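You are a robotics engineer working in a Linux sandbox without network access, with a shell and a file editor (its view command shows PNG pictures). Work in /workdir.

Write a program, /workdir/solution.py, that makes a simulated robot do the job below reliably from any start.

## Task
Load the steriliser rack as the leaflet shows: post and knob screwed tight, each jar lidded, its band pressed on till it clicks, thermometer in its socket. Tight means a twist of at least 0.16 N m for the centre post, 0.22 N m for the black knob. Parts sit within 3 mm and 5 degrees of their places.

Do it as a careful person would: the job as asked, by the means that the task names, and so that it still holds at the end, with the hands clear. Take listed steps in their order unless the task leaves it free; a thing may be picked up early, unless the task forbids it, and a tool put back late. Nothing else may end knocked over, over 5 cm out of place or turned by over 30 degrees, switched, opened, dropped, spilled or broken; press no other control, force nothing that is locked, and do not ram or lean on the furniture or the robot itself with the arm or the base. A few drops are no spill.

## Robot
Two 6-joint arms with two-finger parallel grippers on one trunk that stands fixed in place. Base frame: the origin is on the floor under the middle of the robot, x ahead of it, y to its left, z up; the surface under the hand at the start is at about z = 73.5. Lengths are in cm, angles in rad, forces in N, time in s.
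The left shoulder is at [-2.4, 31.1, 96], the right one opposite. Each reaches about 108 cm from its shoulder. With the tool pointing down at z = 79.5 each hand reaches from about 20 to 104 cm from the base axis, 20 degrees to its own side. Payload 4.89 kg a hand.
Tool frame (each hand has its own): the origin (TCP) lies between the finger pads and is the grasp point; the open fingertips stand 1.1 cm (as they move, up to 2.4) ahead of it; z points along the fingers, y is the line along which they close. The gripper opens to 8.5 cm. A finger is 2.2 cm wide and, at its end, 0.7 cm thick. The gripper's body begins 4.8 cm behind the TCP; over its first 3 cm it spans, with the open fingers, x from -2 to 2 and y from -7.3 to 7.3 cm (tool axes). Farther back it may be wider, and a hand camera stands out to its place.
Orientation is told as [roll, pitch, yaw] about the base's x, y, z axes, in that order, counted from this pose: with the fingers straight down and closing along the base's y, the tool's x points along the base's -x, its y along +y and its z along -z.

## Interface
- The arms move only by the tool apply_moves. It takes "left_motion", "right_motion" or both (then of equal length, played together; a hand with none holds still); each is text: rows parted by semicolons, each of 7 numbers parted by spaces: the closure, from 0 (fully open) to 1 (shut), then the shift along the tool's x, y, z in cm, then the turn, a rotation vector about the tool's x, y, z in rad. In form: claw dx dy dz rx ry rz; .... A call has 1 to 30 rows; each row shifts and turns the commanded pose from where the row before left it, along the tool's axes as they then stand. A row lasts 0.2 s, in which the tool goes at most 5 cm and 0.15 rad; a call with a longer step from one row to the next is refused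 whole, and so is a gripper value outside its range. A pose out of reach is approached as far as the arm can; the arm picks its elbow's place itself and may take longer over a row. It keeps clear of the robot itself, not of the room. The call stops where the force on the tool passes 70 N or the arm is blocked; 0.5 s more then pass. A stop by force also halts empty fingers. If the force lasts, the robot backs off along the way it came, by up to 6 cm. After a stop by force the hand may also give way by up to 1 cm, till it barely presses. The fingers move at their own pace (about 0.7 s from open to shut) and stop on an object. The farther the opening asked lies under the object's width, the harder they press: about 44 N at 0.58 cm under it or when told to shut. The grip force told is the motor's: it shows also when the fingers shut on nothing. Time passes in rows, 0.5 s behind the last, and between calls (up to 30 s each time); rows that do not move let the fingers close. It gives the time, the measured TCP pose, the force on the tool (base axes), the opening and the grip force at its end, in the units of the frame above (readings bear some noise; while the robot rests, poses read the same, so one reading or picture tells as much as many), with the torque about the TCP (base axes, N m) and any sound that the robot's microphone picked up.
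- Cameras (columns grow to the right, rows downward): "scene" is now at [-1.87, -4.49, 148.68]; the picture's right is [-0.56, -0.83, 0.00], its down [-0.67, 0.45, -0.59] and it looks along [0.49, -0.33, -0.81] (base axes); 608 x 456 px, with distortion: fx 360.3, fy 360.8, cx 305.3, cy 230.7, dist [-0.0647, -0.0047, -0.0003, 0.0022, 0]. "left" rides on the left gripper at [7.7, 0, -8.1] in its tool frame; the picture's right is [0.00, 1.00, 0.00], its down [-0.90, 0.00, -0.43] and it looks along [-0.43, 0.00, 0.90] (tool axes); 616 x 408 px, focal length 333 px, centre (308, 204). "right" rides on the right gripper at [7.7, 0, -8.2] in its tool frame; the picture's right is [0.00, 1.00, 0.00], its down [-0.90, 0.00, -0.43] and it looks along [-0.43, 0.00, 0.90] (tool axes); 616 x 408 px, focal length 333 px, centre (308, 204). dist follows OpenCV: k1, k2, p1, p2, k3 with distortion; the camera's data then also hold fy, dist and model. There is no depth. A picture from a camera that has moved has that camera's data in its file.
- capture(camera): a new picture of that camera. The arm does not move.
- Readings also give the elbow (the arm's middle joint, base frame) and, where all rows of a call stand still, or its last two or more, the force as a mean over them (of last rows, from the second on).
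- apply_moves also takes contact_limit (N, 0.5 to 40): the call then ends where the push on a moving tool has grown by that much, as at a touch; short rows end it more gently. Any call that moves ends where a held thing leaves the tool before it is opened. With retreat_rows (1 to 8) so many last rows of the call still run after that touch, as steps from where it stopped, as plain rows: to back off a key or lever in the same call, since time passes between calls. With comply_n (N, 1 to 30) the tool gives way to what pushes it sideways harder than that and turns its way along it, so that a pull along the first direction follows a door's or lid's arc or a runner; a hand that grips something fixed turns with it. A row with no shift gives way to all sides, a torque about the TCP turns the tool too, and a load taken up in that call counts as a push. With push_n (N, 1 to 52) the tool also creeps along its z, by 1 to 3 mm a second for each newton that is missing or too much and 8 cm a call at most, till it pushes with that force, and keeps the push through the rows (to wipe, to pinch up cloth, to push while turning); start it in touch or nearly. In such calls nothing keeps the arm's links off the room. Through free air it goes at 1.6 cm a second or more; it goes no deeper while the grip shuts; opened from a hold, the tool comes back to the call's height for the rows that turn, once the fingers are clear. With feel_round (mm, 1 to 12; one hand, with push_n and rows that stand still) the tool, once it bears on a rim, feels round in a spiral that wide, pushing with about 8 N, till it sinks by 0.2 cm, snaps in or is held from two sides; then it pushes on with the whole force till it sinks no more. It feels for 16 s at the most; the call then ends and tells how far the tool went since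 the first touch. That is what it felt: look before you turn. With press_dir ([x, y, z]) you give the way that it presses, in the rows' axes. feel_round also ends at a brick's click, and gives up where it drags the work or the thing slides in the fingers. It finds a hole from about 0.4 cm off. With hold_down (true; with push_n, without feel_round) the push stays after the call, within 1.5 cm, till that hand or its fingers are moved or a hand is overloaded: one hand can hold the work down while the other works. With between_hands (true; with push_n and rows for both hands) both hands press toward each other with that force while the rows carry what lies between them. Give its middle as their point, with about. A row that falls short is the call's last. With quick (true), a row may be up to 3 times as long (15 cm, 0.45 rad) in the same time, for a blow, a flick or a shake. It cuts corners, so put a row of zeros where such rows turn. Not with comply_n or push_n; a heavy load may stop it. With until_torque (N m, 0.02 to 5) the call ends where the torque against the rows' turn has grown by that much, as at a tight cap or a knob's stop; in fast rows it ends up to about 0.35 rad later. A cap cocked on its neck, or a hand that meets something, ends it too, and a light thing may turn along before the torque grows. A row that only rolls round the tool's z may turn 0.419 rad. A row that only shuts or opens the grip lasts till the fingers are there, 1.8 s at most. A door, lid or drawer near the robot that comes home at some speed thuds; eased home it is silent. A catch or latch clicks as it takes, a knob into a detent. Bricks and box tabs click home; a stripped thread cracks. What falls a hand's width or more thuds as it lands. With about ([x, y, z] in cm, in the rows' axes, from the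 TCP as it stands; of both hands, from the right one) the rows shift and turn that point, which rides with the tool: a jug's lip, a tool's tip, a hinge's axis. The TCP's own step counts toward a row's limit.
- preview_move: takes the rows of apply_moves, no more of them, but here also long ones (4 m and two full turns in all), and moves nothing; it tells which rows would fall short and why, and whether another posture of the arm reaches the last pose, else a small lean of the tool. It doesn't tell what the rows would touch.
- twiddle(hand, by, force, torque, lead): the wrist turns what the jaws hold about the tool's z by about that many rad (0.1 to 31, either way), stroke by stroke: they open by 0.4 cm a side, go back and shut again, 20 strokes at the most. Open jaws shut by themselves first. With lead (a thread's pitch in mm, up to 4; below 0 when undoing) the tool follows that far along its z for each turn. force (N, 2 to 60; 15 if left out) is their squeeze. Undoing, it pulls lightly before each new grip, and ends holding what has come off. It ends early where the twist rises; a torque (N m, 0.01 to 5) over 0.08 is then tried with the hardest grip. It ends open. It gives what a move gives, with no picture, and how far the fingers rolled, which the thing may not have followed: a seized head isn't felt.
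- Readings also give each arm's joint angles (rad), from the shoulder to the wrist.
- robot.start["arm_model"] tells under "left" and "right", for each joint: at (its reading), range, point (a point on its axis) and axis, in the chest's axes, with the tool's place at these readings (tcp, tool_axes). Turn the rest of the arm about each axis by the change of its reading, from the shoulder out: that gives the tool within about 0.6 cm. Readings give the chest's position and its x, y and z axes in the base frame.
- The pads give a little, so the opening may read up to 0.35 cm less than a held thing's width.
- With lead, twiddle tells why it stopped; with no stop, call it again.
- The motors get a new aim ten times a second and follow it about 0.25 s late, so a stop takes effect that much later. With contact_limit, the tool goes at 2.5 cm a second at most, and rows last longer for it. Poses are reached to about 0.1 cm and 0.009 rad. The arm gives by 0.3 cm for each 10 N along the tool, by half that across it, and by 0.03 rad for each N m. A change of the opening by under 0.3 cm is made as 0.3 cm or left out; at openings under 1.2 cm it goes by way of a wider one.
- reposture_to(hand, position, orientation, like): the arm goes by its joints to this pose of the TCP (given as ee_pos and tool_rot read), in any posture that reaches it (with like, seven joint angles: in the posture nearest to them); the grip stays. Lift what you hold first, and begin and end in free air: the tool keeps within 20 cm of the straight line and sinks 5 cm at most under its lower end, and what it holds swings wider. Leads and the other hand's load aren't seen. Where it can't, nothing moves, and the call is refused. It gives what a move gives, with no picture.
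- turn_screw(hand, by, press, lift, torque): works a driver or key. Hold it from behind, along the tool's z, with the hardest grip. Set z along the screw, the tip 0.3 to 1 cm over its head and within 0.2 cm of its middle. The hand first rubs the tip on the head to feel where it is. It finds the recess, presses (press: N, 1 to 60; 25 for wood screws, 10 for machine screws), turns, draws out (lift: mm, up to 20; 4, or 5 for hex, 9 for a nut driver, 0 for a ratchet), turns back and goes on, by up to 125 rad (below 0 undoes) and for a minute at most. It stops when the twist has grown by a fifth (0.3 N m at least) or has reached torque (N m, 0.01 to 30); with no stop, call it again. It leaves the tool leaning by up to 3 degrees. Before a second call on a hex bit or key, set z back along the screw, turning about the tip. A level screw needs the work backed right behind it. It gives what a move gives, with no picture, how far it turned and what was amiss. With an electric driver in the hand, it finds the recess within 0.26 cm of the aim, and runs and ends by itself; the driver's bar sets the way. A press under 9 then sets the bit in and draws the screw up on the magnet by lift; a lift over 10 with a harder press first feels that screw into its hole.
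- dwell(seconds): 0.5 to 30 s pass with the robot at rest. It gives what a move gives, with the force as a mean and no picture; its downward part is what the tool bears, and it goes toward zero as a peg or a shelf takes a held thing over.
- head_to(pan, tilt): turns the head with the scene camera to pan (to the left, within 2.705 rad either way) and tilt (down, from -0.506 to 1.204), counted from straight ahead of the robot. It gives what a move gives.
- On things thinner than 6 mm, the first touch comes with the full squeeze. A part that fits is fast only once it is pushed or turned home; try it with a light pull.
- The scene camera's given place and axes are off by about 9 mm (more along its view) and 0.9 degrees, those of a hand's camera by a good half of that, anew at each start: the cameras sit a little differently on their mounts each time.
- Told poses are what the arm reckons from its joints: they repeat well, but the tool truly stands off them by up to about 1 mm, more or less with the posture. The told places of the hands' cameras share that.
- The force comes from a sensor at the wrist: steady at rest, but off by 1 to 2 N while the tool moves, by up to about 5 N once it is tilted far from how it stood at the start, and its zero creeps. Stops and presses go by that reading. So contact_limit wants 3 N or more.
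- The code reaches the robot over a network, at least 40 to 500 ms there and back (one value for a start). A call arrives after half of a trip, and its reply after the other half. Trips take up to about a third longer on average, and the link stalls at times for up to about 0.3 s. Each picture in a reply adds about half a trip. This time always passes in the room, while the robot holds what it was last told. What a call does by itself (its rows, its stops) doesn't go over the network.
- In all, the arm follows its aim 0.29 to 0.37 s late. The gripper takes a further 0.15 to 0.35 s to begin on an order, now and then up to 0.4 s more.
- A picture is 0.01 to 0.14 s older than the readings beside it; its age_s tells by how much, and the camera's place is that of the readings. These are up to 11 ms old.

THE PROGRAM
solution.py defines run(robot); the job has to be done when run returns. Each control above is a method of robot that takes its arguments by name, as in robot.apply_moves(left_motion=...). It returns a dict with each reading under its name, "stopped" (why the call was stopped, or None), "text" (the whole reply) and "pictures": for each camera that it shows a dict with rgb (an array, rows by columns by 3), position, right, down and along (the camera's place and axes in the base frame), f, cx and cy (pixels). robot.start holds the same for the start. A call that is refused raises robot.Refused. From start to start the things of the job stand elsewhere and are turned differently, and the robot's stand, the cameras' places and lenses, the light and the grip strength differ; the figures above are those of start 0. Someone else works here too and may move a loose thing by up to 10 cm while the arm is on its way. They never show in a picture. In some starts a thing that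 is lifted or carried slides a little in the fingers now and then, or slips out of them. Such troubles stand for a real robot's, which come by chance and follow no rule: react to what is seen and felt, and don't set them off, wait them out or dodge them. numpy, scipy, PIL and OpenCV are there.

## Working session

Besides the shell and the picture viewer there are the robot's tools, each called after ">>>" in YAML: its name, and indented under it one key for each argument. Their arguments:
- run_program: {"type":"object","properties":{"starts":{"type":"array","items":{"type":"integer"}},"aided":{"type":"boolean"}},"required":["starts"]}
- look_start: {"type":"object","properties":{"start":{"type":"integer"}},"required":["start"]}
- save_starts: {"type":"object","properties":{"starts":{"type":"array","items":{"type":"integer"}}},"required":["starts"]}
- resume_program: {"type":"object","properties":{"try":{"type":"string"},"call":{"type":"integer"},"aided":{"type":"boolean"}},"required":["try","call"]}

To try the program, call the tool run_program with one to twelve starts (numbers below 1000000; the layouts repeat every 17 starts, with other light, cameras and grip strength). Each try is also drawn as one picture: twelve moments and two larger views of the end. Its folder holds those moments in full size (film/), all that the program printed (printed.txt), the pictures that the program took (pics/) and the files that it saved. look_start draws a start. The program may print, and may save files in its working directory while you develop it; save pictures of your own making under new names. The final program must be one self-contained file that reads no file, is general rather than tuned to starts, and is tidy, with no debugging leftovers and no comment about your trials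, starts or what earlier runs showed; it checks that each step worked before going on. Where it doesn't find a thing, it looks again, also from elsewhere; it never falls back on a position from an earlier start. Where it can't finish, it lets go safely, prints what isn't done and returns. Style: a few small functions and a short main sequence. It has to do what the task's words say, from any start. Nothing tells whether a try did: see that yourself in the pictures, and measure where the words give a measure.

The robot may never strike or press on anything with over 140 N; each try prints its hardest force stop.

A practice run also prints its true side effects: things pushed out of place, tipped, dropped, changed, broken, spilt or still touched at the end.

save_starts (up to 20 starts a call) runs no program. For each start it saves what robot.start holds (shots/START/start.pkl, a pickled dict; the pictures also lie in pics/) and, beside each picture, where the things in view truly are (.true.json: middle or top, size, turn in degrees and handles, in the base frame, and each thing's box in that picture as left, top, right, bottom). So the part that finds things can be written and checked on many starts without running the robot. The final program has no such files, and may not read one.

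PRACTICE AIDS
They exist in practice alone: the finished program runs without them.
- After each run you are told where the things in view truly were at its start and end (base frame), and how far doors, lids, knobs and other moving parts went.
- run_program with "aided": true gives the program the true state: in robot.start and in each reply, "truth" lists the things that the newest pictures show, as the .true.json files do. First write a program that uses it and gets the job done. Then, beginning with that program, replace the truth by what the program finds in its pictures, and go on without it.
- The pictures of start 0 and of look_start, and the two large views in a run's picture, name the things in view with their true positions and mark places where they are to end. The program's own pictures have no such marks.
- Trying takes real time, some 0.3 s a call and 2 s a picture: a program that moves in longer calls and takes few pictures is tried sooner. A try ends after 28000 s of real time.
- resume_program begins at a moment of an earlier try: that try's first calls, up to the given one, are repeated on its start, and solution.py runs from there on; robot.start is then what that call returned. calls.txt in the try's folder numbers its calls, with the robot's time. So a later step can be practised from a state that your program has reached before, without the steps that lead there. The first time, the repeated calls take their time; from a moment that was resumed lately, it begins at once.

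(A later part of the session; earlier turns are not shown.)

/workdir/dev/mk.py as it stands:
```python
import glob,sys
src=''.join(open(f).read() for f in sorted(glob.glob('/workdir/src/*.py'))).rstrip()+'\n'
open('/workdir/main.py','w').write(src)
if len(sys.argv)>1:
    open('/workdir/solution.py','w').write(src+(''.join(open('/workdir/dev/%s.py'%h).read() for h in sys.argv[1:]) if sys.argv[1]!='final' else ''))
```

>>> run_program:
  starts: [114,112,12,29,10,3]
  aided: true

```text
start 114: the program ran to its end; ended at 1478 s after 622 calls; force stops 0; side effects: none; picture: runs/036_start114/film.png
truly, at the start (base frame, cm): steriliser rack middle [55.7, -40.2, 76.3], turned -89.0 degrees; jar of cherries middle [46.1, -24.0, 77.2], turned -78.0 degrees; jar of cherries middle [40.7, -15.0, 77.2], turned -157.0 degrees; jar of cherries middle [40.4, -5.0, 77.2], turned -120.0 degrees; jar of cherries middle [39.4, 8.9, 77.2], turned -147.0 degrees; jar of cherries middle [60.7, -23.9, 77.2], turned -111.0 degrees; glass lid middle [38.1, -29.2, 75.0], turned 100.0 degrees; glass lid middle [35.6, -41.9, 75.0], turned 163.0 degrees; glass lid middle [48.0, -77.0, 75.0], turned 71.0 degrees; glass lid middle [55.6, -85.2, 75.0], turned 72.0 degrees; glass lid middle [24.5, -80.0, 75.0], turned 115.0 degrees; blue hold-down star middle [58.4, -4.2, 74.8], turned -62.0 degrees; dial thermometer middle [65.4, -70.9, 75.3], turned -91.0 degrees; centre post middle [61.2, -66.9, 80.9], turned -75.0 degrees; brass band middle [42.6, -60.6, 74.3], turned -73.0 degrees; brass band middle [53.5, -57.8, 74.3], turned 12.0 degrees
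truly, at the end (base frame, cm): steriliser rack middle [55.7, -40.1, 76.3], turned -89.0 degrees; jar of cherries middle [50.5, -44.1, 78.4], turned -166.0 degrees; jar of cherries middle [57.9, -46.3, 78.4], turned 106.0 degrees; jar of cherries middle [50.3, -36.3, 78.4], turned -164.0 degrees; jar of cherries middle [62.3, -39.9, 78.4], turned 131.0 degrees; jar of cherries middle [57.7, -33.7, 78.4], turned 159.0 degrees; glass lid middle [57.8, -46.3, 83.0], turned 172.0 degrees; glass lid middle [50.4, -44.1, 83.0], turned 110.0 degrees; glass lid middle [57.7, -33.7, 83.0], turned 148.0 degrees; glass lid middle [62.3, -39.9, 83.0], turned -176.0 degrees; blue hold-down star middle [56.3, -40.1, 84.5], turned -89.0 degrees; dial thermometer middle [46.3, -40.3, 81.4], turned 53.0 degrees; centre post middle [55.7, -40.1, 80.9], turned -46.0 degrees; brass band middle [62.3, -39.9, 82.4], turned -27.0 degrees; brass band middle [57.9, -46.3, 82.4], turned 6.0 degrees; brass band middle [57.7, -33.7, 82.4], turned 168.0 degrees
The rack is loaded.
calls 622 real 1567 s

start 112: the program ran to its end; ended at 1825 s after 757 calls; force stops 0; side effects: none; picture: runs/036_start112/film.png
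truly, at the start (base frame, cm): steriliser rack middle [64.8, -46.5, 76.3], turned -88.0 degrees; jar of cherries middle [36.7, -30.2, 77.2], turned 153.0 degrees; jar of cherries middle [46.5, -36.9, 77.2], turned -6.0 degrees; jar of cherries middle [46.7, -23.1, 77.2], turned -50.0 degrees; jar of cherries middle [44.2, -7.1, 77.2], turned -97.0 degrees; jar of cherries middle [72.3, -30.1, 77.2], turned 38.0 degrees; glass lid middle [58.0, -67.5, 75.0], turned -166.0 degrees; glass lid middle [43.4, -45.5, 75.0], turned 95.0 degrees; glass lid middle [61.7, -86.1, 75.0], turned -168.0 degrees; glass lid middle [55.0, -100.0, 75.0], turned 59.0 degrees; glass lid middle [63.3, -93.5, 75.0], turned -170.0 degrees; blue hold-down star middle [66.2, -12.6, 74.8], turned -45.0 degrees; dial thermometer middle [77.1, -69.9, 75.3], turned -44.0 degrees; centre post middle [73.1, -69.6, 80.9], turned -84.0 degrees; brass band middle [72.3, -61.8, 74.3], turned 90.0 degrees; brass band middle [34.8, -79.5, 74.3], turned 124.0 degrees
truly, at the end (base frame, cm): steriliser rack middle [64.8, -46.5, 76.3], turned -88.0 degrees; jar of cherries middle [59.4, -42.7, 78.4], turned 156.0 degrees; jar of cherries middle [59.6, -50.6, 78.4], turned -86.0 degrees; jar of cherries middle [71.5, -46.3, 78.4], turned -92.0 degrees; jar of cherries middle [66.7, -40.2, 78.4], turned 153.0 degrees; jar of cherries middle [67.1, -52.7, 78.4], turned 41.0 degrees; glass lid middle [59.5, -42.7, 83.0], turned -141.0 degrees; glass lid middle [67.1, -52.6, 83.0], turned 105.0 degrees; glass lid middle [59.6, -50.6, 83.0], turned -120.0 degrees; glass lid middle [71.5, -46.3, 83.0], turned 100.0 degrees; glass lid middle [66.7, -40.2, 83.0], turned -88.0 degrees; blue hold-down star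 middle [65.0, -47.1, 84.5], turned -160.0 degrees; dial thermometer middle [55.5, -46.9, 81.4], turned 172.0 degrees; centre post middle [64.8, -46.5, 80.9], turned -65.0 degrees; brass band middle [67.1, -52.7, 82.4], turned 146.0 degrees; brass band middle [71.5, -46.3, 82.4], turned -174.0 degrees
post: it slipped
post: it is not to be seen
jar: the fingers missed it
thermometer: it slipped
The rack is loaded.
calls 757 real 1881 s

start 12: the program ran to its end; ended at 1509 s after 669 calls; force stops 0; side effects: none; picture: runs/036_start12/film.png
truly, at the start (base frame, cm): steriliser rack middle [55.7, -40.2, 76.3], turned -89.0 degrees; jar of cherries middle [46.1, -24.0, 77.2], turned -78.0 degrees; jar of cherries middle [40.7, -15.0, 77.2], turned -157.0 degrees; jar of cherries middle [40.4, -5.0, 77.2], turned -120.0 degrees; jar of cherries middle [39.4, 8.9, 77.2], turned -147.0 degrees; jar of cherries middle [60.7, -23.9, 77.2], turned -111.0 degrees; glass lid middle [38.1, -29.2, 75.0], turned 100.0 degrees; glass lid middle [35.6, -41.9, 75.0], turned 163.0 degrees; glass lid middle [48.0, -77.0, 75.0], turned 71.0 degrees; glass lid middle [55.6, -85.2, 75.0], turned 72.0 degrees; glass lid middle [24.5, -80.0, 75.0], turned 115.0 degrees; blue hold-down star middle [58.4, -4.2, 74.8], turned -62.0 degrees; dial thermometer middle [65.4, -70.9, 75.3], turned -91.0 degrees; centre post middle [61.2, -66.9, 80.9], turned -75.0 degrees; brass band middle [42.6, -60.6, 74.3], turned -73.0 degrees; brass band middle [53.5, -57.8, 74.3], turned 12.0 degrees
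truly, at the end (base frame, cm): steriliser rack middle [55.7, -40.2, 76.3], turned -89.0 degrees; jar of cherries middle [50.2, -36.4, 78.4], turned -69.0 degrees; jar of cherries middle [50.4, -44.2, 78.4], turned 85.0 degrees; jar of cherries middle [57.6, -33.9, 78.4], turned 113.0 degrees; jar of cherries middle [62.3, -40.0, 78.4], turned 132.0 degrees; jar of cherries middle [57.9, -46.3, 78.4], turned 121.0 degrees; glass lid middle [50.2, -36.3, 83.0], turned 87.0 degrees; glass lid middle [57.8, -46.2, 83.0], turned 171.0 degrees; glass lid middle [50.5, -44.2, 83.0], turned 110.0 degrees; glass lid middle [57.6, -33.9, 83.0], turned 157.0 degrees; glass lid middle [62.3, -40.1, 83.0], turned -176.0 degrees; blue hold-down star middle [56.0, -40.8, 84.5], turned -160.0 degrees; dial thermometer middle [46.3, -40.4, 81.4], turned 54.0 degrees; centre post middle [55.7, -40.2, 80.9], turned 8.0 degrees; brass band middle [62.3, -40.0, 82.4], turned -27.0 degrees; brass band middle [50.4, -44.2, 82.4], turned 104.0 degrees
band: the fingers missed it
The rack is loaded.
calls 669 real 1603 s

start 29: the program ran to its end; ended at 1954 s after 754 calls; force stops 0; side effects: none; picture: runs/036_start29/film.png
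truly, at the start (base frame, cm): steriliser rack middle [55.7, -40.2, 76.3], turned -89.0 degrees; jar of cherries middle [46.1, -24.0, 77.2], turned -78.0 degrees; jar of cherries middle [40.7, -15.0, 77.2], turned -157.0 degrees; jar of cherries middle [40.4, -5.0, 77.2], turned -120.0 degrees; jar of cherries middle [39.4, 8.9, 77.2], turned -147.0 degrees; jar of cherries middle [60.7, -23.9, 77.2], turned -111.0 degrees; glass lid middle [38.1, -29.2, 75.0], turned 100.0 degrees; glass lid middle [35.6, -41.9, 75.0], turned 163.0 degrees; glass lid middle [48.0, -77.0, 75.0], turned 71.0 degrees; glass lid middle [55.6, -85.2, 75.0], turned 72.0 degrees; glass lid middle [24.5, -80.0, 75.0], turned 115.0 degrees; blue hold-down star middle [58.4, -4.2, 74.8], turned -62.0 degrees; dial thermometer middle [65.4, -70.9, 75.3], turned -91.0 degrees; centre post middle [61.2, -66.9, 80.9], turned -75.0 degrees; brass band middle [42.6, -60.6, 74.3], turned -73.0 degrees; brass band middle [53.5, -57.8, 74.3], turned 12.0 degrees
truly, at the end (base frame, cm): steriliser rack middle [55.6, -40.2, 76.3], turned -90.0 degrees; jar of cherries middle [50.2, -36.3, 78.4], turned -70.0 degrees; jar of cherries middle [57.8, -46.5, 78.4], turned 105.0 degrees; jar of cherries middle [50.4, -44.1, 78.4], turned 98.0 degrees; jar of cherries middle [62.3, -40.1, 78.4], turned 131.0 degrees; jar of cherries middle [57.7, -33.9, 78.4], turned 160.0 degrees; glass lid middle [50.3, -36.3, 83.0], turned 86.0 degrees; glass lid middle [57.8, -46.5, 83.0], turned 171.0 degrees; glass lid middle [50.3, -44.1, 83.0], turned 117.0 degrees; glass lid middle [57.7, -33.9, 83.0], turned 143.0 degrees; glass lid middle [62.2, -40.1, 83.0], turned -170.0 degrees; blue hold-down star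 middle [56.3, -40.2, 84.5], turned -90.0 degrees; dial thermometer middle [46.3, -40.4, 81.4], turned 53.0 degrees; centre post middle [55.6, -40.2, 80.9], turned -51.0 degrees; brass band middle [57.7, -33.9, 82.4], turned 46.0 degrees; brass band middle [57.8, -46.5, 82.4], turned -9.0 degrees
jar: it slipped
band: it slipped
band: it slipped
band: it slipped
The rack is loaded.
calls 754 real 1964 s

start 10: the program ran to its end; ended at 1431 s after 582 calls; force stops 0; side effects: none; picture: runs/036_start10/film.png
truly, at the start (base frame, cm): steriliser rack middle [64.8, -46.5, 76.3], turned -88.0 degrees; jar of cherries middle [36.7, -30.2, 77.2], turned 153.0 degrees; jar of cherries middle [46.6, -36.9, 77.2], turned -6.0 degrees; jar of cherries middle [46.7, -23.1, 77.2], turned -49.0 degrees; jar of cherries middle [44.2, -7.1, 77.2], turned -97.0 degrees; jar of cherries middle [72.3, -30.0, 77.2], turned 38.0 degrees; glass lid middle [58.0, -67.4, 75.0], turned -165.0 degrees; glass lid middle [43.4, -45.5, 75.0], turned 95.0 degrees; glass lid middle [61.8, -86.1, 75.0], turned -168.0 degrees; glass lid middle [63.3, -93.5, 75.0], turned -170.0 degrees; blue hold-down star middle [66.2, -12.6, 74.8], turned -45.0 degrees; dial thermometer middle [77.1, -69.9, 75.3], turned -44.0 degrees; centre post middle [73.1, -69.5, 80.9], turned -84.0 degrees; brass band middle [72.3, -61.8, 74.3], turned 90.0 degrees; brass band middle [34.8, -79.5, 74.3], turned 124.0 degrees; brass band middle [55.6, -76.1, 74.3], turned -61.0 degrees
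truly, at the end (base frame, cm): steriliser rack middle [64.8, -46.5, 76.3], turned -88.0 degrees; jar of cherries middle [59.6, -50.5, 78.4], turned 58.0 degrees; jar of cherries middle [67.1, -52.8, 78.4], turned -63.0 degrees; jar of cherries middle [71.5, -46.3, 78.4], turned -93.0 degrees; jar of cherries middle [59.4, -42.8, 78.4], turned -124.0 degrees; jar of cherries middle [66.7, -40.1, 78.4], turned -43.0 degrees; glass lid middle [59.4, -42.8, 83.0], turned -141.0 degrees; glass lid middle [67.1, -52.8, 83.0], turned 98.0 degrees; glass lid middle [59.6, -50.5, 83.0], turned -121.0 degrees; glass lid middle [71.5, -46.3, 83.0], turned 106.0 degrees; glass lid middle [66.6, -40.1, 83.0], turned -93.0 degrees; blue hold-down star middle [65.6, -46.5, 84.5], turned -89.0 degrees; dial thermometer middle [55.5, -46.7, 81.4], turned -137.0 degrees; centre post middle [64.8, -46.5, 80.9], turned -65.0 degrees; brass band middle [67.1, -52.8, 82.4], turned -88.0 degrees; brass band middle [71.5, -46.3, 82.4], turned -166.0 degrees
The rack is loaded.
calls 582 real 1502 s

start 3: the program ran to its end; ended at 1481 s after 619 calls; force stops 0; side effects: none; picture: runs/036_start3/film.png
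truly, at the start (base frame, cm): steriliser rack middle [55.2, -39.5, 76.3], turned -90.0 degrees; jar of cherries middle [35.8, -46.3, 77.2], turned -13.0 degrees; jar of cherries middle [45.9, -13.1, 77.2], turned -113.0 degrees; jar of cherries middle [38.5, -28.2, 77.2], turned 180.0 degrees; jar of cherries middle [32.5, -19.5, 77.2], turned 107.0 degrees; jar of cherries middle [56.5, -23.5, 77.2], turned -94.0 degrees; glass lid middle [36.7, -71.5, 75.0], turned -173.0 degrees; glass lid middle [55.7, -90.0, 75.0], turned -112.0 degrees; glass lid middle [64.5, -56.6, 75.0], turned 9.0 degrees; glass lid middle [39.0, -57.6, 75.0], turned -143.0 degrees; blue hold-down star middle [60.0, -7.1, 74.8], turned -54.0 degrees; dial thermometer middle [46.9, -81.2, 74.6], turned -131.0 degrees; centre post middle [62.7, -65.6, 80.9], turned -88.0 degrees; brass band middle [56.6, -56.3, 74.3], turned -100.0 degrees; brass band middle [65.6, -88.8, 74.3], turned 70.0 degrees; brass band middle [47.1, -73.9, 74.3], turned -92.0 degrees
truly, at the end (base frame, cm): steriliser rack middle [55.1, -39.5, 76.3], turned -90.0 degrees; jar of cherries middle [57.3, -33.2, 78.4], turned -56.0 degrees; jar of cherries middle [61.8, -39.6, 78.4], turned -176.0 degrees; jar of cherries middle [49.9, -35.5, 78.4], turned 177.0 degrees; jar of cherries middle [49.8, -43.2, 78.4], turned -5.0 degrees; jar of cherries middle [57.1, -45.8, 78.4], turned 150.0 degrees; glass lid middle [49.8, -35.5, 83.0], turned -120.0 degrees; glass lid middle [49.8, -43.3, 83.0], turned -64.0 degrees; glass lid middle [57.0, -45.8, 83.0], turned -52.0 degrees; glass lid middle [57.2, -33.2, 83.0], turned -74.0 degrees; glass lid middle [61.8, -39.6, 83.0], turned -73.0 degrees; blue hold-down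 star middle [55.8, -39.5, 84.5], turned -92.0 degrees; dial thermometer middle [46.1, -39.4, 81.4], turned 107.0 degrees; centre post middle [55.1, -39.5, 80.9], turned -58.0 degrees; brass band middle [57.1, -45.8, 82.4], turned -119.0 degrees; brass band middle [57.3, -33.2, 82.4], turned 178.0 degrees
lid: it slipped
The rack is loaded.
calls 619 real 1661 s
```

```bash
cd /workdir && python dev/mk.py final && md5sum solution.py && for r in runs/036_*; do echo "#### $r"; grep -A12 -E "choose \('(lid|star)'.*sin pitch -?0.30" $r/log.txt | grep -E "choose|grasp<take" | cut -c1-200; done; for r in runs/036_start112 runs/036_start10; do echo "#### $r"; grep -A200 "== thermometer" $r/log.txt | grep -E "choose|open<|MISHAP|relocate<inspect" | cut -c1-200; done; echo; for r in runs/036_start112 runs/036_start12; do grep -B7 "MISHAP the fingers missed" $r/log.txt | cut -c1-210; echo; done
```

```text
1fa09254d56138a5792970088fc3cde7  solution.py
#### runs/036_start10
#### runs/036_start112
#### runs/036_start114
   choose ('lid', 'cost 0.55 gap 4.61', '[36.08 -42.14 77.72]', 'yaw -0.52', 'sin pitch 0.30', 2.3, 0.72)
278 feel<grasp<take<fetch {'contact_limit': 8} [36.02 -42.09 77.75] [0.00 0.30 -0.53] F [-1 -1 1] w 3.04 0 t668/685
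279 feel<trim<grasp<take {'contact_limit': 8} [35.99 -42.05 77.65] [0.00 0.30 -0.53] F [-1 -1 0] w 3.04 0 t669/686
280 feel<trim<grasp<take {'contact_limit': 8} [36.08 -42.11 77.76] [0.00 0.30 -0.53] F [-1 -1 0] w 3.04 0 t670/687
281 open<grasp<take<fetch  [36.09 -42.08 77.75] [-0.00 0.30 -0.52] F [-1 -0 0] w 1.82 50 t673/689
#### runs/036_start12
   choose ('lid', 'cost 0.55 gap 4.69', '[36.05 -42.08 77.72]', 'yaw -0.52', 'sin pitch 0.30', 2.3, 0.72)
281 feel<trim<grasp<take {'contact_limit': 8} [35.99 -42.18 84.79] [-0.00 0.30 -0.53] F [0 -0 0] w 3.08 0 t632/657
282 feel<trim<grasp<take {'contact_limit': 8} [36.13 -42.14 84.79] [-0.00 0.29 -0.53] F [0 0 -0] w 3.08 0 t633/657
283 feel<trim<grasp<take {'contact_limit': 8} [35.99 -42.18 84.80] [0.01 0.30 -0.52] F [0 -0 0] w 3.08 0 t634/658
284 feel<grasp<take<fetch {'contact_limit': 8} [36.06 -42.17 77.79] [-0.00 0.29 -0.53] F [0 -0 0] w 3.08 0 t641/662
285 feel<trim<grasp<take {'contact_limit': 8} [35.99 -42.11 77.69] [-0.00 0.30 -0.53] F [0 -0 0] w 3.08 0 t642/662
286 feel<trim<grasp<take {'contact_limit': 8} [36.10 -42.19 77.76] [0.01 0.29 -0.51] F [0 0 0] w 3.08 0 t643/663
287 feel<trim<grasp<take {'contact_limit': 8} [35.99 -42.12 77.76] [-0.00 0.30 -0.53] F [0 -0 0] w 3.08 0 t644/664
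288 open<grasp<take<fetch  [36.00 -42.13 77.76] [-0.00 0.30 -0.53] F [1 0 0] w 1.8 26 t646/665
#### runs/036_start29
   choose ('lid', 'cost 0.55 gap 4.59', '[36.08 -42.21 77.72]', 'yaw -0.52', 'sin pitch 0.30', 2.3, 0.72)
302 feel<trim<grasp<take {'contact_limit': 8} [36.11 -42.21 84.76] [0.00 0.30 -0.52] F [0 0 1] w 3.07 0 t793/815
303 feel<trim<grasp<take {'contact_limit': 8} [35.94 -42.23 84.73] [0.00 0.30 -0.53] F [1 0 1] w 3.07 0 t794/816
304 feel<trim<grasp<take {'contact_limit': 8} [36.03 -42.17 84.74] [0.00 0.30 -0.52] F [0 0 1] w 3.07 0 t795/817
305 feel<grasp<take<fetch {'contact_limit': 8} [36.02 -42.17 77.81] [0.00 0.30 -0.52] F [2 0 1] w 3.07 0 t802/821
306 feel<trim<grasp<take {'contact_limit': 8} [35.99 -42.18 77.71] [0.00 0.30 -0.52] F [1 -0 1] w 3.07 0 t804/822
307 open<grasp<take<fetch  [36.04 -42.20 77.70] [-0.00 0.30 -0.52] F [0 -0 1] w 1.81 26 t806/823
#### runs/036_start3
#### runs/036_start112
   fit thermometer measure<<genexpr><relocate<inspect<fetch v638 [72.54 -74.93 75.04] lean 84.8 moved [0.03 -0.02 0.13] score 0.65 err [-0.09 -0.07 0.34] tilt 87
   fit thermometer measure<<genexpr><relocate<inspect<fetch v638 [80.54 -66.08 75.99] lean 93.5 moved [0.10 -0.05 1.08] score 0.54 err [-1.05 -1.13 0.28] tilt 87
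   choose ('thermometer', 'cost 234.52 gap -4.14', '[81.64 -64.84 77.22]', 'yaw 0.84', 'sin pitch 0.67', 12.68, 0.9)
   choose ('thermometer', 'cost 1.03 gap 1.06', '[78.39 -68.45 77.61]', 'yaw 0.84', 'sin pitch -0.30', 9.3, 0.6)
641 open<take<move_free<fetch  [75.21 -68.96 104.61] [0.00 0.44 0.00] F [-1 -0 -0] w 1.79 0 t1605/1697
649 open<grasp<take<move_free  [78.34 -68.49 77.60] [-0.00 -0.30 0.84] F [0 -1 0] w 0.6 42 t1626/1709
!! MISHAP it slipped
657 open<release<let_go<persist  [63.52 -75.43 92.65] [-0.00 -0.32 0.82] F [0 -0 0] w 1.79 0 t1635/1716
   fit thermometer measure<<genexpr><relocate<inspect<fetch v697 [67.68 -82.58 73.82] lean 82.9 moved [0.02 -0.09 -0.02] score 0.81 err [0.06 0.20 0.05] tilt 83
   fit thermometer measure<<genexpr><relocate<inspect<fetch v697 [76.14 -90.79 75.36] lean 97.7 moved [0.70 -0.45 1.52] score 0.54 err [-1.02 1.24 -0.14] tilt 83
   choose None
   choose ('thermometer', 'cost 0.19 gap 1.93', '[76.38 -90.98 76.88]', 'yaw -0.77', 'sin pitch -0.30', 12.68, 0.7)
700 open<take<move_free<fetch  [66.10 -87.93 104.33] [0.01 0.15 0.00] F [-0 -0 -0] w 4.88 0 t1708/1779
709 open<grasp<take<move_free  [76.36 -91.02 76.88] [0.00 -0.30 -0.78] F [1 -0 -0] w 3.61 29 t1729/1792
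718 open<release<lay_free<move_free  [57.59 -79.67 76.84] [0.00 -0.31 0.80] F [0 -1 0] w 4.83 0 t1749/1808
   fit thermometer measure<<genexpr><relocate<inspect<fetch v729 [49.44 -88.30 73.68] lean 81.9 moved [0.20 0.04 -0.11] score 0.82 err [0.18 0.04 0.03] tilt 83
   fit thermometer measure<<genexpr><relocate<inspect<fetch v729 [57.74 -79.82 75.38] lean 97.3 moved [0.20 -0.01 1.59] score 0.52 err [-0.80 -0.98 -0.08] tilt 83
   choose ('thermometer', 'cost 0.84 gap 3.30', '[58.90 -78.64 76.38]', 'yaw 0.80', 'sin pitch 0.67', 12.68, 0.9)
731 open<take<fetch<put  [68.86 -82.37 104.89] [0.00 0.30 0.00] F [-0 0 -1] w 4.83 0 t1766/1820
739 open<grasp<take<fetch  [58.81 -78.63 76.38] [0.01 0.74 0.80] F [-0 0 -1] w 3.61 27 t1788/1833
754 open<release<set_in<fetch  [54.67 -46.46 88.55] [0.00 -0.70 -0.36] F [1 -1 0] w 4.97 0 t1820/1878
#### runs/036_start10
   fit thermometer measure<<genexpr><relocate<inspect<fetch v525 [72.69 -74.73 75.17] lean 86.1 moved [0.02 0.05 0.70] score 0.64 err [0.09 0.12 0.33] tilt 87
   fit thermometer measure<<genexpr><relocate<inspect<fetch v525 [80.46 -66.10 76.23] lean 95.4 moved [0.02 -0.18 1.76] score 0.52 err [-1.10 -1.16 0.29] tilt 87
   choose ('thermometer', 'cost 232.65 gap -4.39', '[81.84 -64.66 77.08]', 'yaw 0.83', 'sin pitch 0.67', 12.68, 0.9)
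   choose ('thermometer', 'cost 1.01 gap 1.07', '[78.57 -68.26 77.54]', 'yaw 0.83', 'sin pitch -0.30', 9.3, 0.6)
528 open<take<move_free<fetch  [75.23 -68.65 104.77] [-0.00 0.44 -0.00] F [2 2 0] w 1.8 0 t1325/1406
536 open<grasp<take<move_free  [78.56 -68.33 77.58] [-0.00 -0.30 0.83] F [1 1 -0] w 0.6 38 t1345/1418
544 open<release<lay_free<move_free  [51.29 -74.49 77.04] [0.00 -0.36 -0.01] F [-1 1 0] w 1.87 0 t1362/1432
   fit thermometer measure<<genexpr><relocate<inspect<fetch v554 [42.80 -74.33 73.77] lean 81.9 moved [0.07 0.19 -0.02] score 0.76 err [0.14 0.06 0.11] tilt 83
   fit thermometer measure<<genexpr><relocate<inspect<fetch v554 [54.58 -74.55 75.32] lean 97.0 moved [-0.07 -0.03 1.54] score 0.53 err [-1.37 0.08 -0.09] tilt 83
   choose ('thermometer', 'cost 0.83 gap 1.61', '[56.32 -74.57 76.38]', 'yaw -0.02', 'sin pitch 0.67', 12.68, 0.9)
556 open<take<fetch<put  [69.22 -74.73 104.80] [0.01 0.44 -0.00] F [2 1 0] w 4.87 0 t1376/1442
567 open<grasp<take<fetch  [56.34 -74.50 76.31] [0.01 0.74 -0.01] F [3 1 0] w 3.6 39 t1400/1457
579 open<release<set_in<fetch  [54.83 -46.50 88.56] [-0.00 -0.71 -0.36] F [-2 0 0] w 4.92 0 t1428/1500

   fit jar <genexpr><measure<<genexpr><relocate<tak v235 [72.32 -30.03 73.50] lean 0.0 moved [-0.01 0.04 0.00] score 0.74 err [0.02 0.07 0.00] tilt 0
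236 feel<grasp<take<fetch {'contact_limit': 8} [72.39 -29.85 79.09] [0.00 0.29 1.18] F [0 0 -0] w 7.08 0 t618/671
237 feel<trim<grasp<take {'contact_limit': 8} [72.43 -29.84 79.11] [0.01 0.30 1.17] F [1 0 -1] w 7.08 0 t619/672
238 feel<trim<grasp<take {'contact_limit': 8} [72.31 -29.80 79.00] [-0.00 0.30 1.18] F [1 0 -1] w 7.08 0 t620/672
239 feel<trim<grasp<take {'contact_limit': 8} [72.45 -29.79 79.13] [-0.01 0.29 1.18] F [1 0 -1] w 7.08 0 t621/673
240 open<grasp<take<fetch  [72.45 -29.79 79.13] [-0.01 0.29 1.18] F [0 -0 -1] w 5.08 0 t623/674
241 holds<grasp<take<fetch  [72.45 -29.79 79.13] [-0.01 0.29 1.18] F [1 0 -1] w 5.08 0 t625/675
!! MISHAP the fingers missed it

404 feel<take<fetch<put {'contact_limit': 8} [63.27 12.96 82.69] [0.00 -0.00 0.66] F [0 0 1] w 6.91 0 t855/864
   fit band <genexpr><measure<<genexpr><relocate<tak v405 [63.26 13.03 73.50] lean 0.0 moved [0.03 0.10 0.00] score 0.83 err [0.06 0.03 0.00] tilt 0
406 feel<trim<grasp<take {'contact_limit': 8} [63.27 12.96 82.72] [0.00 -0.00 0.66] F [0 -0 1] w 6.91 0 t856/865
407 feel<trim<grasp<take {'contact_limit': 8} [63.31 13.02 82.71] [-0.00 0.00 0.66] F [0 -0 1] w 6.91 0 t858/866
408 feel<grasp<take<fetch {'contact_limit': 8} [63.25 13.03 75.72] [-0.00 0.00 0.66] F [1 -0 1] w 6.91 0 t864/871
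409 open<grasp<take<fetch  [63.24 13.03 75.73] [-0.00 0.00 0.66] F [0 0 1] w 4.92 0 t865/871
410 holds<grasp<take<fetch  [63.24 13.03 75.73] [-0.00 0.00 0.65] F [0 -0 1] w 4.92 0 t867/872
!! MISHAP the fingers missed it
```

```bash
cd /workdir && grep -n -B6 "MISHAP it slipped" runs/036_start29/log.txt | cut -c1-230; python -m pyflakes solution.py 2>&1 | head; grep -n -i -E "truth|open\(|debug|start [0-9]|trial" solution.py | grep -v "hand.open\|def open"
```

```text
99-119 feel<trim<grasp<take {'contact_limit': 8} [40.40 -5.01 86.05] [-0.00 -0.01 0.78] F [-0 0 0] w 7.07 0 t375/430
100-120 feel<trim<grasp<take {'contact_limit': 8} [40.41 -5.01 86.05] [0.00 -0.00 0.78] F [-0 0 0] w 7.07 0 t376/431
101-121 feel<grasp<take<fetch {'contact_limit': 8} [40.43 -5.06 79.13] [-0.00 0.00 0.78] F [-0 -0 1] w 7.07 0 t383/436
102-122 open<grasp<take<fetch  [40.41 -5.06 79.13] [-0.00 0.01 0.78] F [0 -1 1] w 5.74 26 t386/438
103-123 take<fetch<put<persist  [40.39 -5.10 83.09] [-0.00 0.00 0.78] F [0 1 0] w 4.77 0 t388/440 stopped in row 4 (right hand): the held thing left the tool; the commanded 
104-124 holds<take<fetch<put  [40.39 -5.10 83.09] [-0.00 0.00 0.78] F [-0 0 0] w 5.03 0 t390/442
105:!! MISHAP it slipped
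--
294-   fit band <genexpr><measure<<genexpr><relocate<tak v322 [42.65 -60.70 73.50] lean 0.0 moved [0.00 -0.01 0.00] score 0.95 err [0.05 -0.10 0.00] tilt 0
295-323 feel<grasp<take<fetch {'contact_limit': 8} [42.70 -60.74 75.80] [-0.00 -0.00 -0.78] F [1 -1 1] w 6.88 0 t844/857
296-324 feel<trim<grasp<take {'contact_limit': 8} [42.61 -60.71 75.70] [-0.00 -0.00 -0.78] F [1 -1 1] w 6.88 0 t845/857
297-325 open<grasp<take<fetch  [42.63 -60.71 75.73] [0.01 -0.00 -0.78] F [1 -1 1] w 5.7 30 t847/859
298-326 take<fetch<put<persist  [42.62 -60.67 79.70] [0.01 -0.00 -0.78] F [0 -1 -0] w 4.88 0 t849/861 stopped in row 4 (right hand): the held thing left the tool; the commanded 
299-327 holds<take<fetch<put  [42.62 -60.67 79.71] [0.01 -0.00 -0.78] F [0 -1 0] w 4.88 0 t851/862
300:!! MISHAP it slipped
--
385-   fit band <genexpr><measure<<genexpr><relocate<tak v422 [36.42 -88.42 73.50] lean 0.0 moved [0.01 0.01 0.00] score 0.90 err [0.02 -0.02 0.00] tilt 0
386-423 feel<grasp<take<fetch {'contact_limit': 8} [36.40 -88.44 75.78] [0.00 -0.00 -1.18] F [0 -1 1] w 6.92 0 t1070/1063
387-424 open<grasp<take<fetch  [36.41 -88.45 75.80] [-0.00 -0.01 -1.18] F [-0 -0 4] w 5.74 34 t1072/1065
388-425 take<fetch<put<persist  [36.45 -88.41 79.76] [-0.00 -0.01 -1.18] F [0 -0 -1] w 5.74 34 t1074/1067
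389-427 move<bring<set_in<fetch  [44.67 -71.80 91.84] [0.00 -0.01 -0.96] F [-0 -0 0] w 4.81 0 t1077/1070 heard: thud stopped in row 9 (right hand): the held thing left the tool; the commanded 
390-428 holds<bring<set_in<fetch  [44.67 -71.79 91.85] [0.00 -0.01 -0.96] F [-0 -1 0] w 4.81 0 t1079/1071
391:!! MISHAP it slipped
--
449-   fit band <genexpr><measure<<genexpr><relocate<tak v504 [41.56 -76.25 73.50] lean 0.0 moved [0.06 -0.02 0.00] score 0.91 err [0.06 -0.05 0.00] tilt 0
450-505 feel<grasp<take<fetch {'contact_limit': 8} [41.54 -76.26 75.82] [0.00 0.00 -1.05] F [0 -0 1] w 6.99 0 t1253/1224
451-506 feel<trim<grasp<take {'contact_limit': 8} [41.56 -76.27 75.71] [0.00 0.00 -1.05] F [0 -0 1] w 6.99 0 t1255/1225
452-507 open<grasp<take<fetch  [41.55 -76.26 75.72] [0.00 0.00 -1.05] F [0 -0 1] w 5.7 35 t1257/1227
453-508 take<fetch<put<persist  [41.55 -76.25 79.68] [0.00 0.00 -1.05] F [0 -1 0] w 4.85 0 t1259/1229 stopped in row 5 (right hand): the held thing left the tool; the commanded 
454-509 holds<take<fetch<put  [41.55 -76.25 79.67] [0.00 0.00 -1.05] F [0 -0 0] w 4.85 0 t1261/1230
455:!! MISHAP it slipped
python3.13: No module named pyflakes
```

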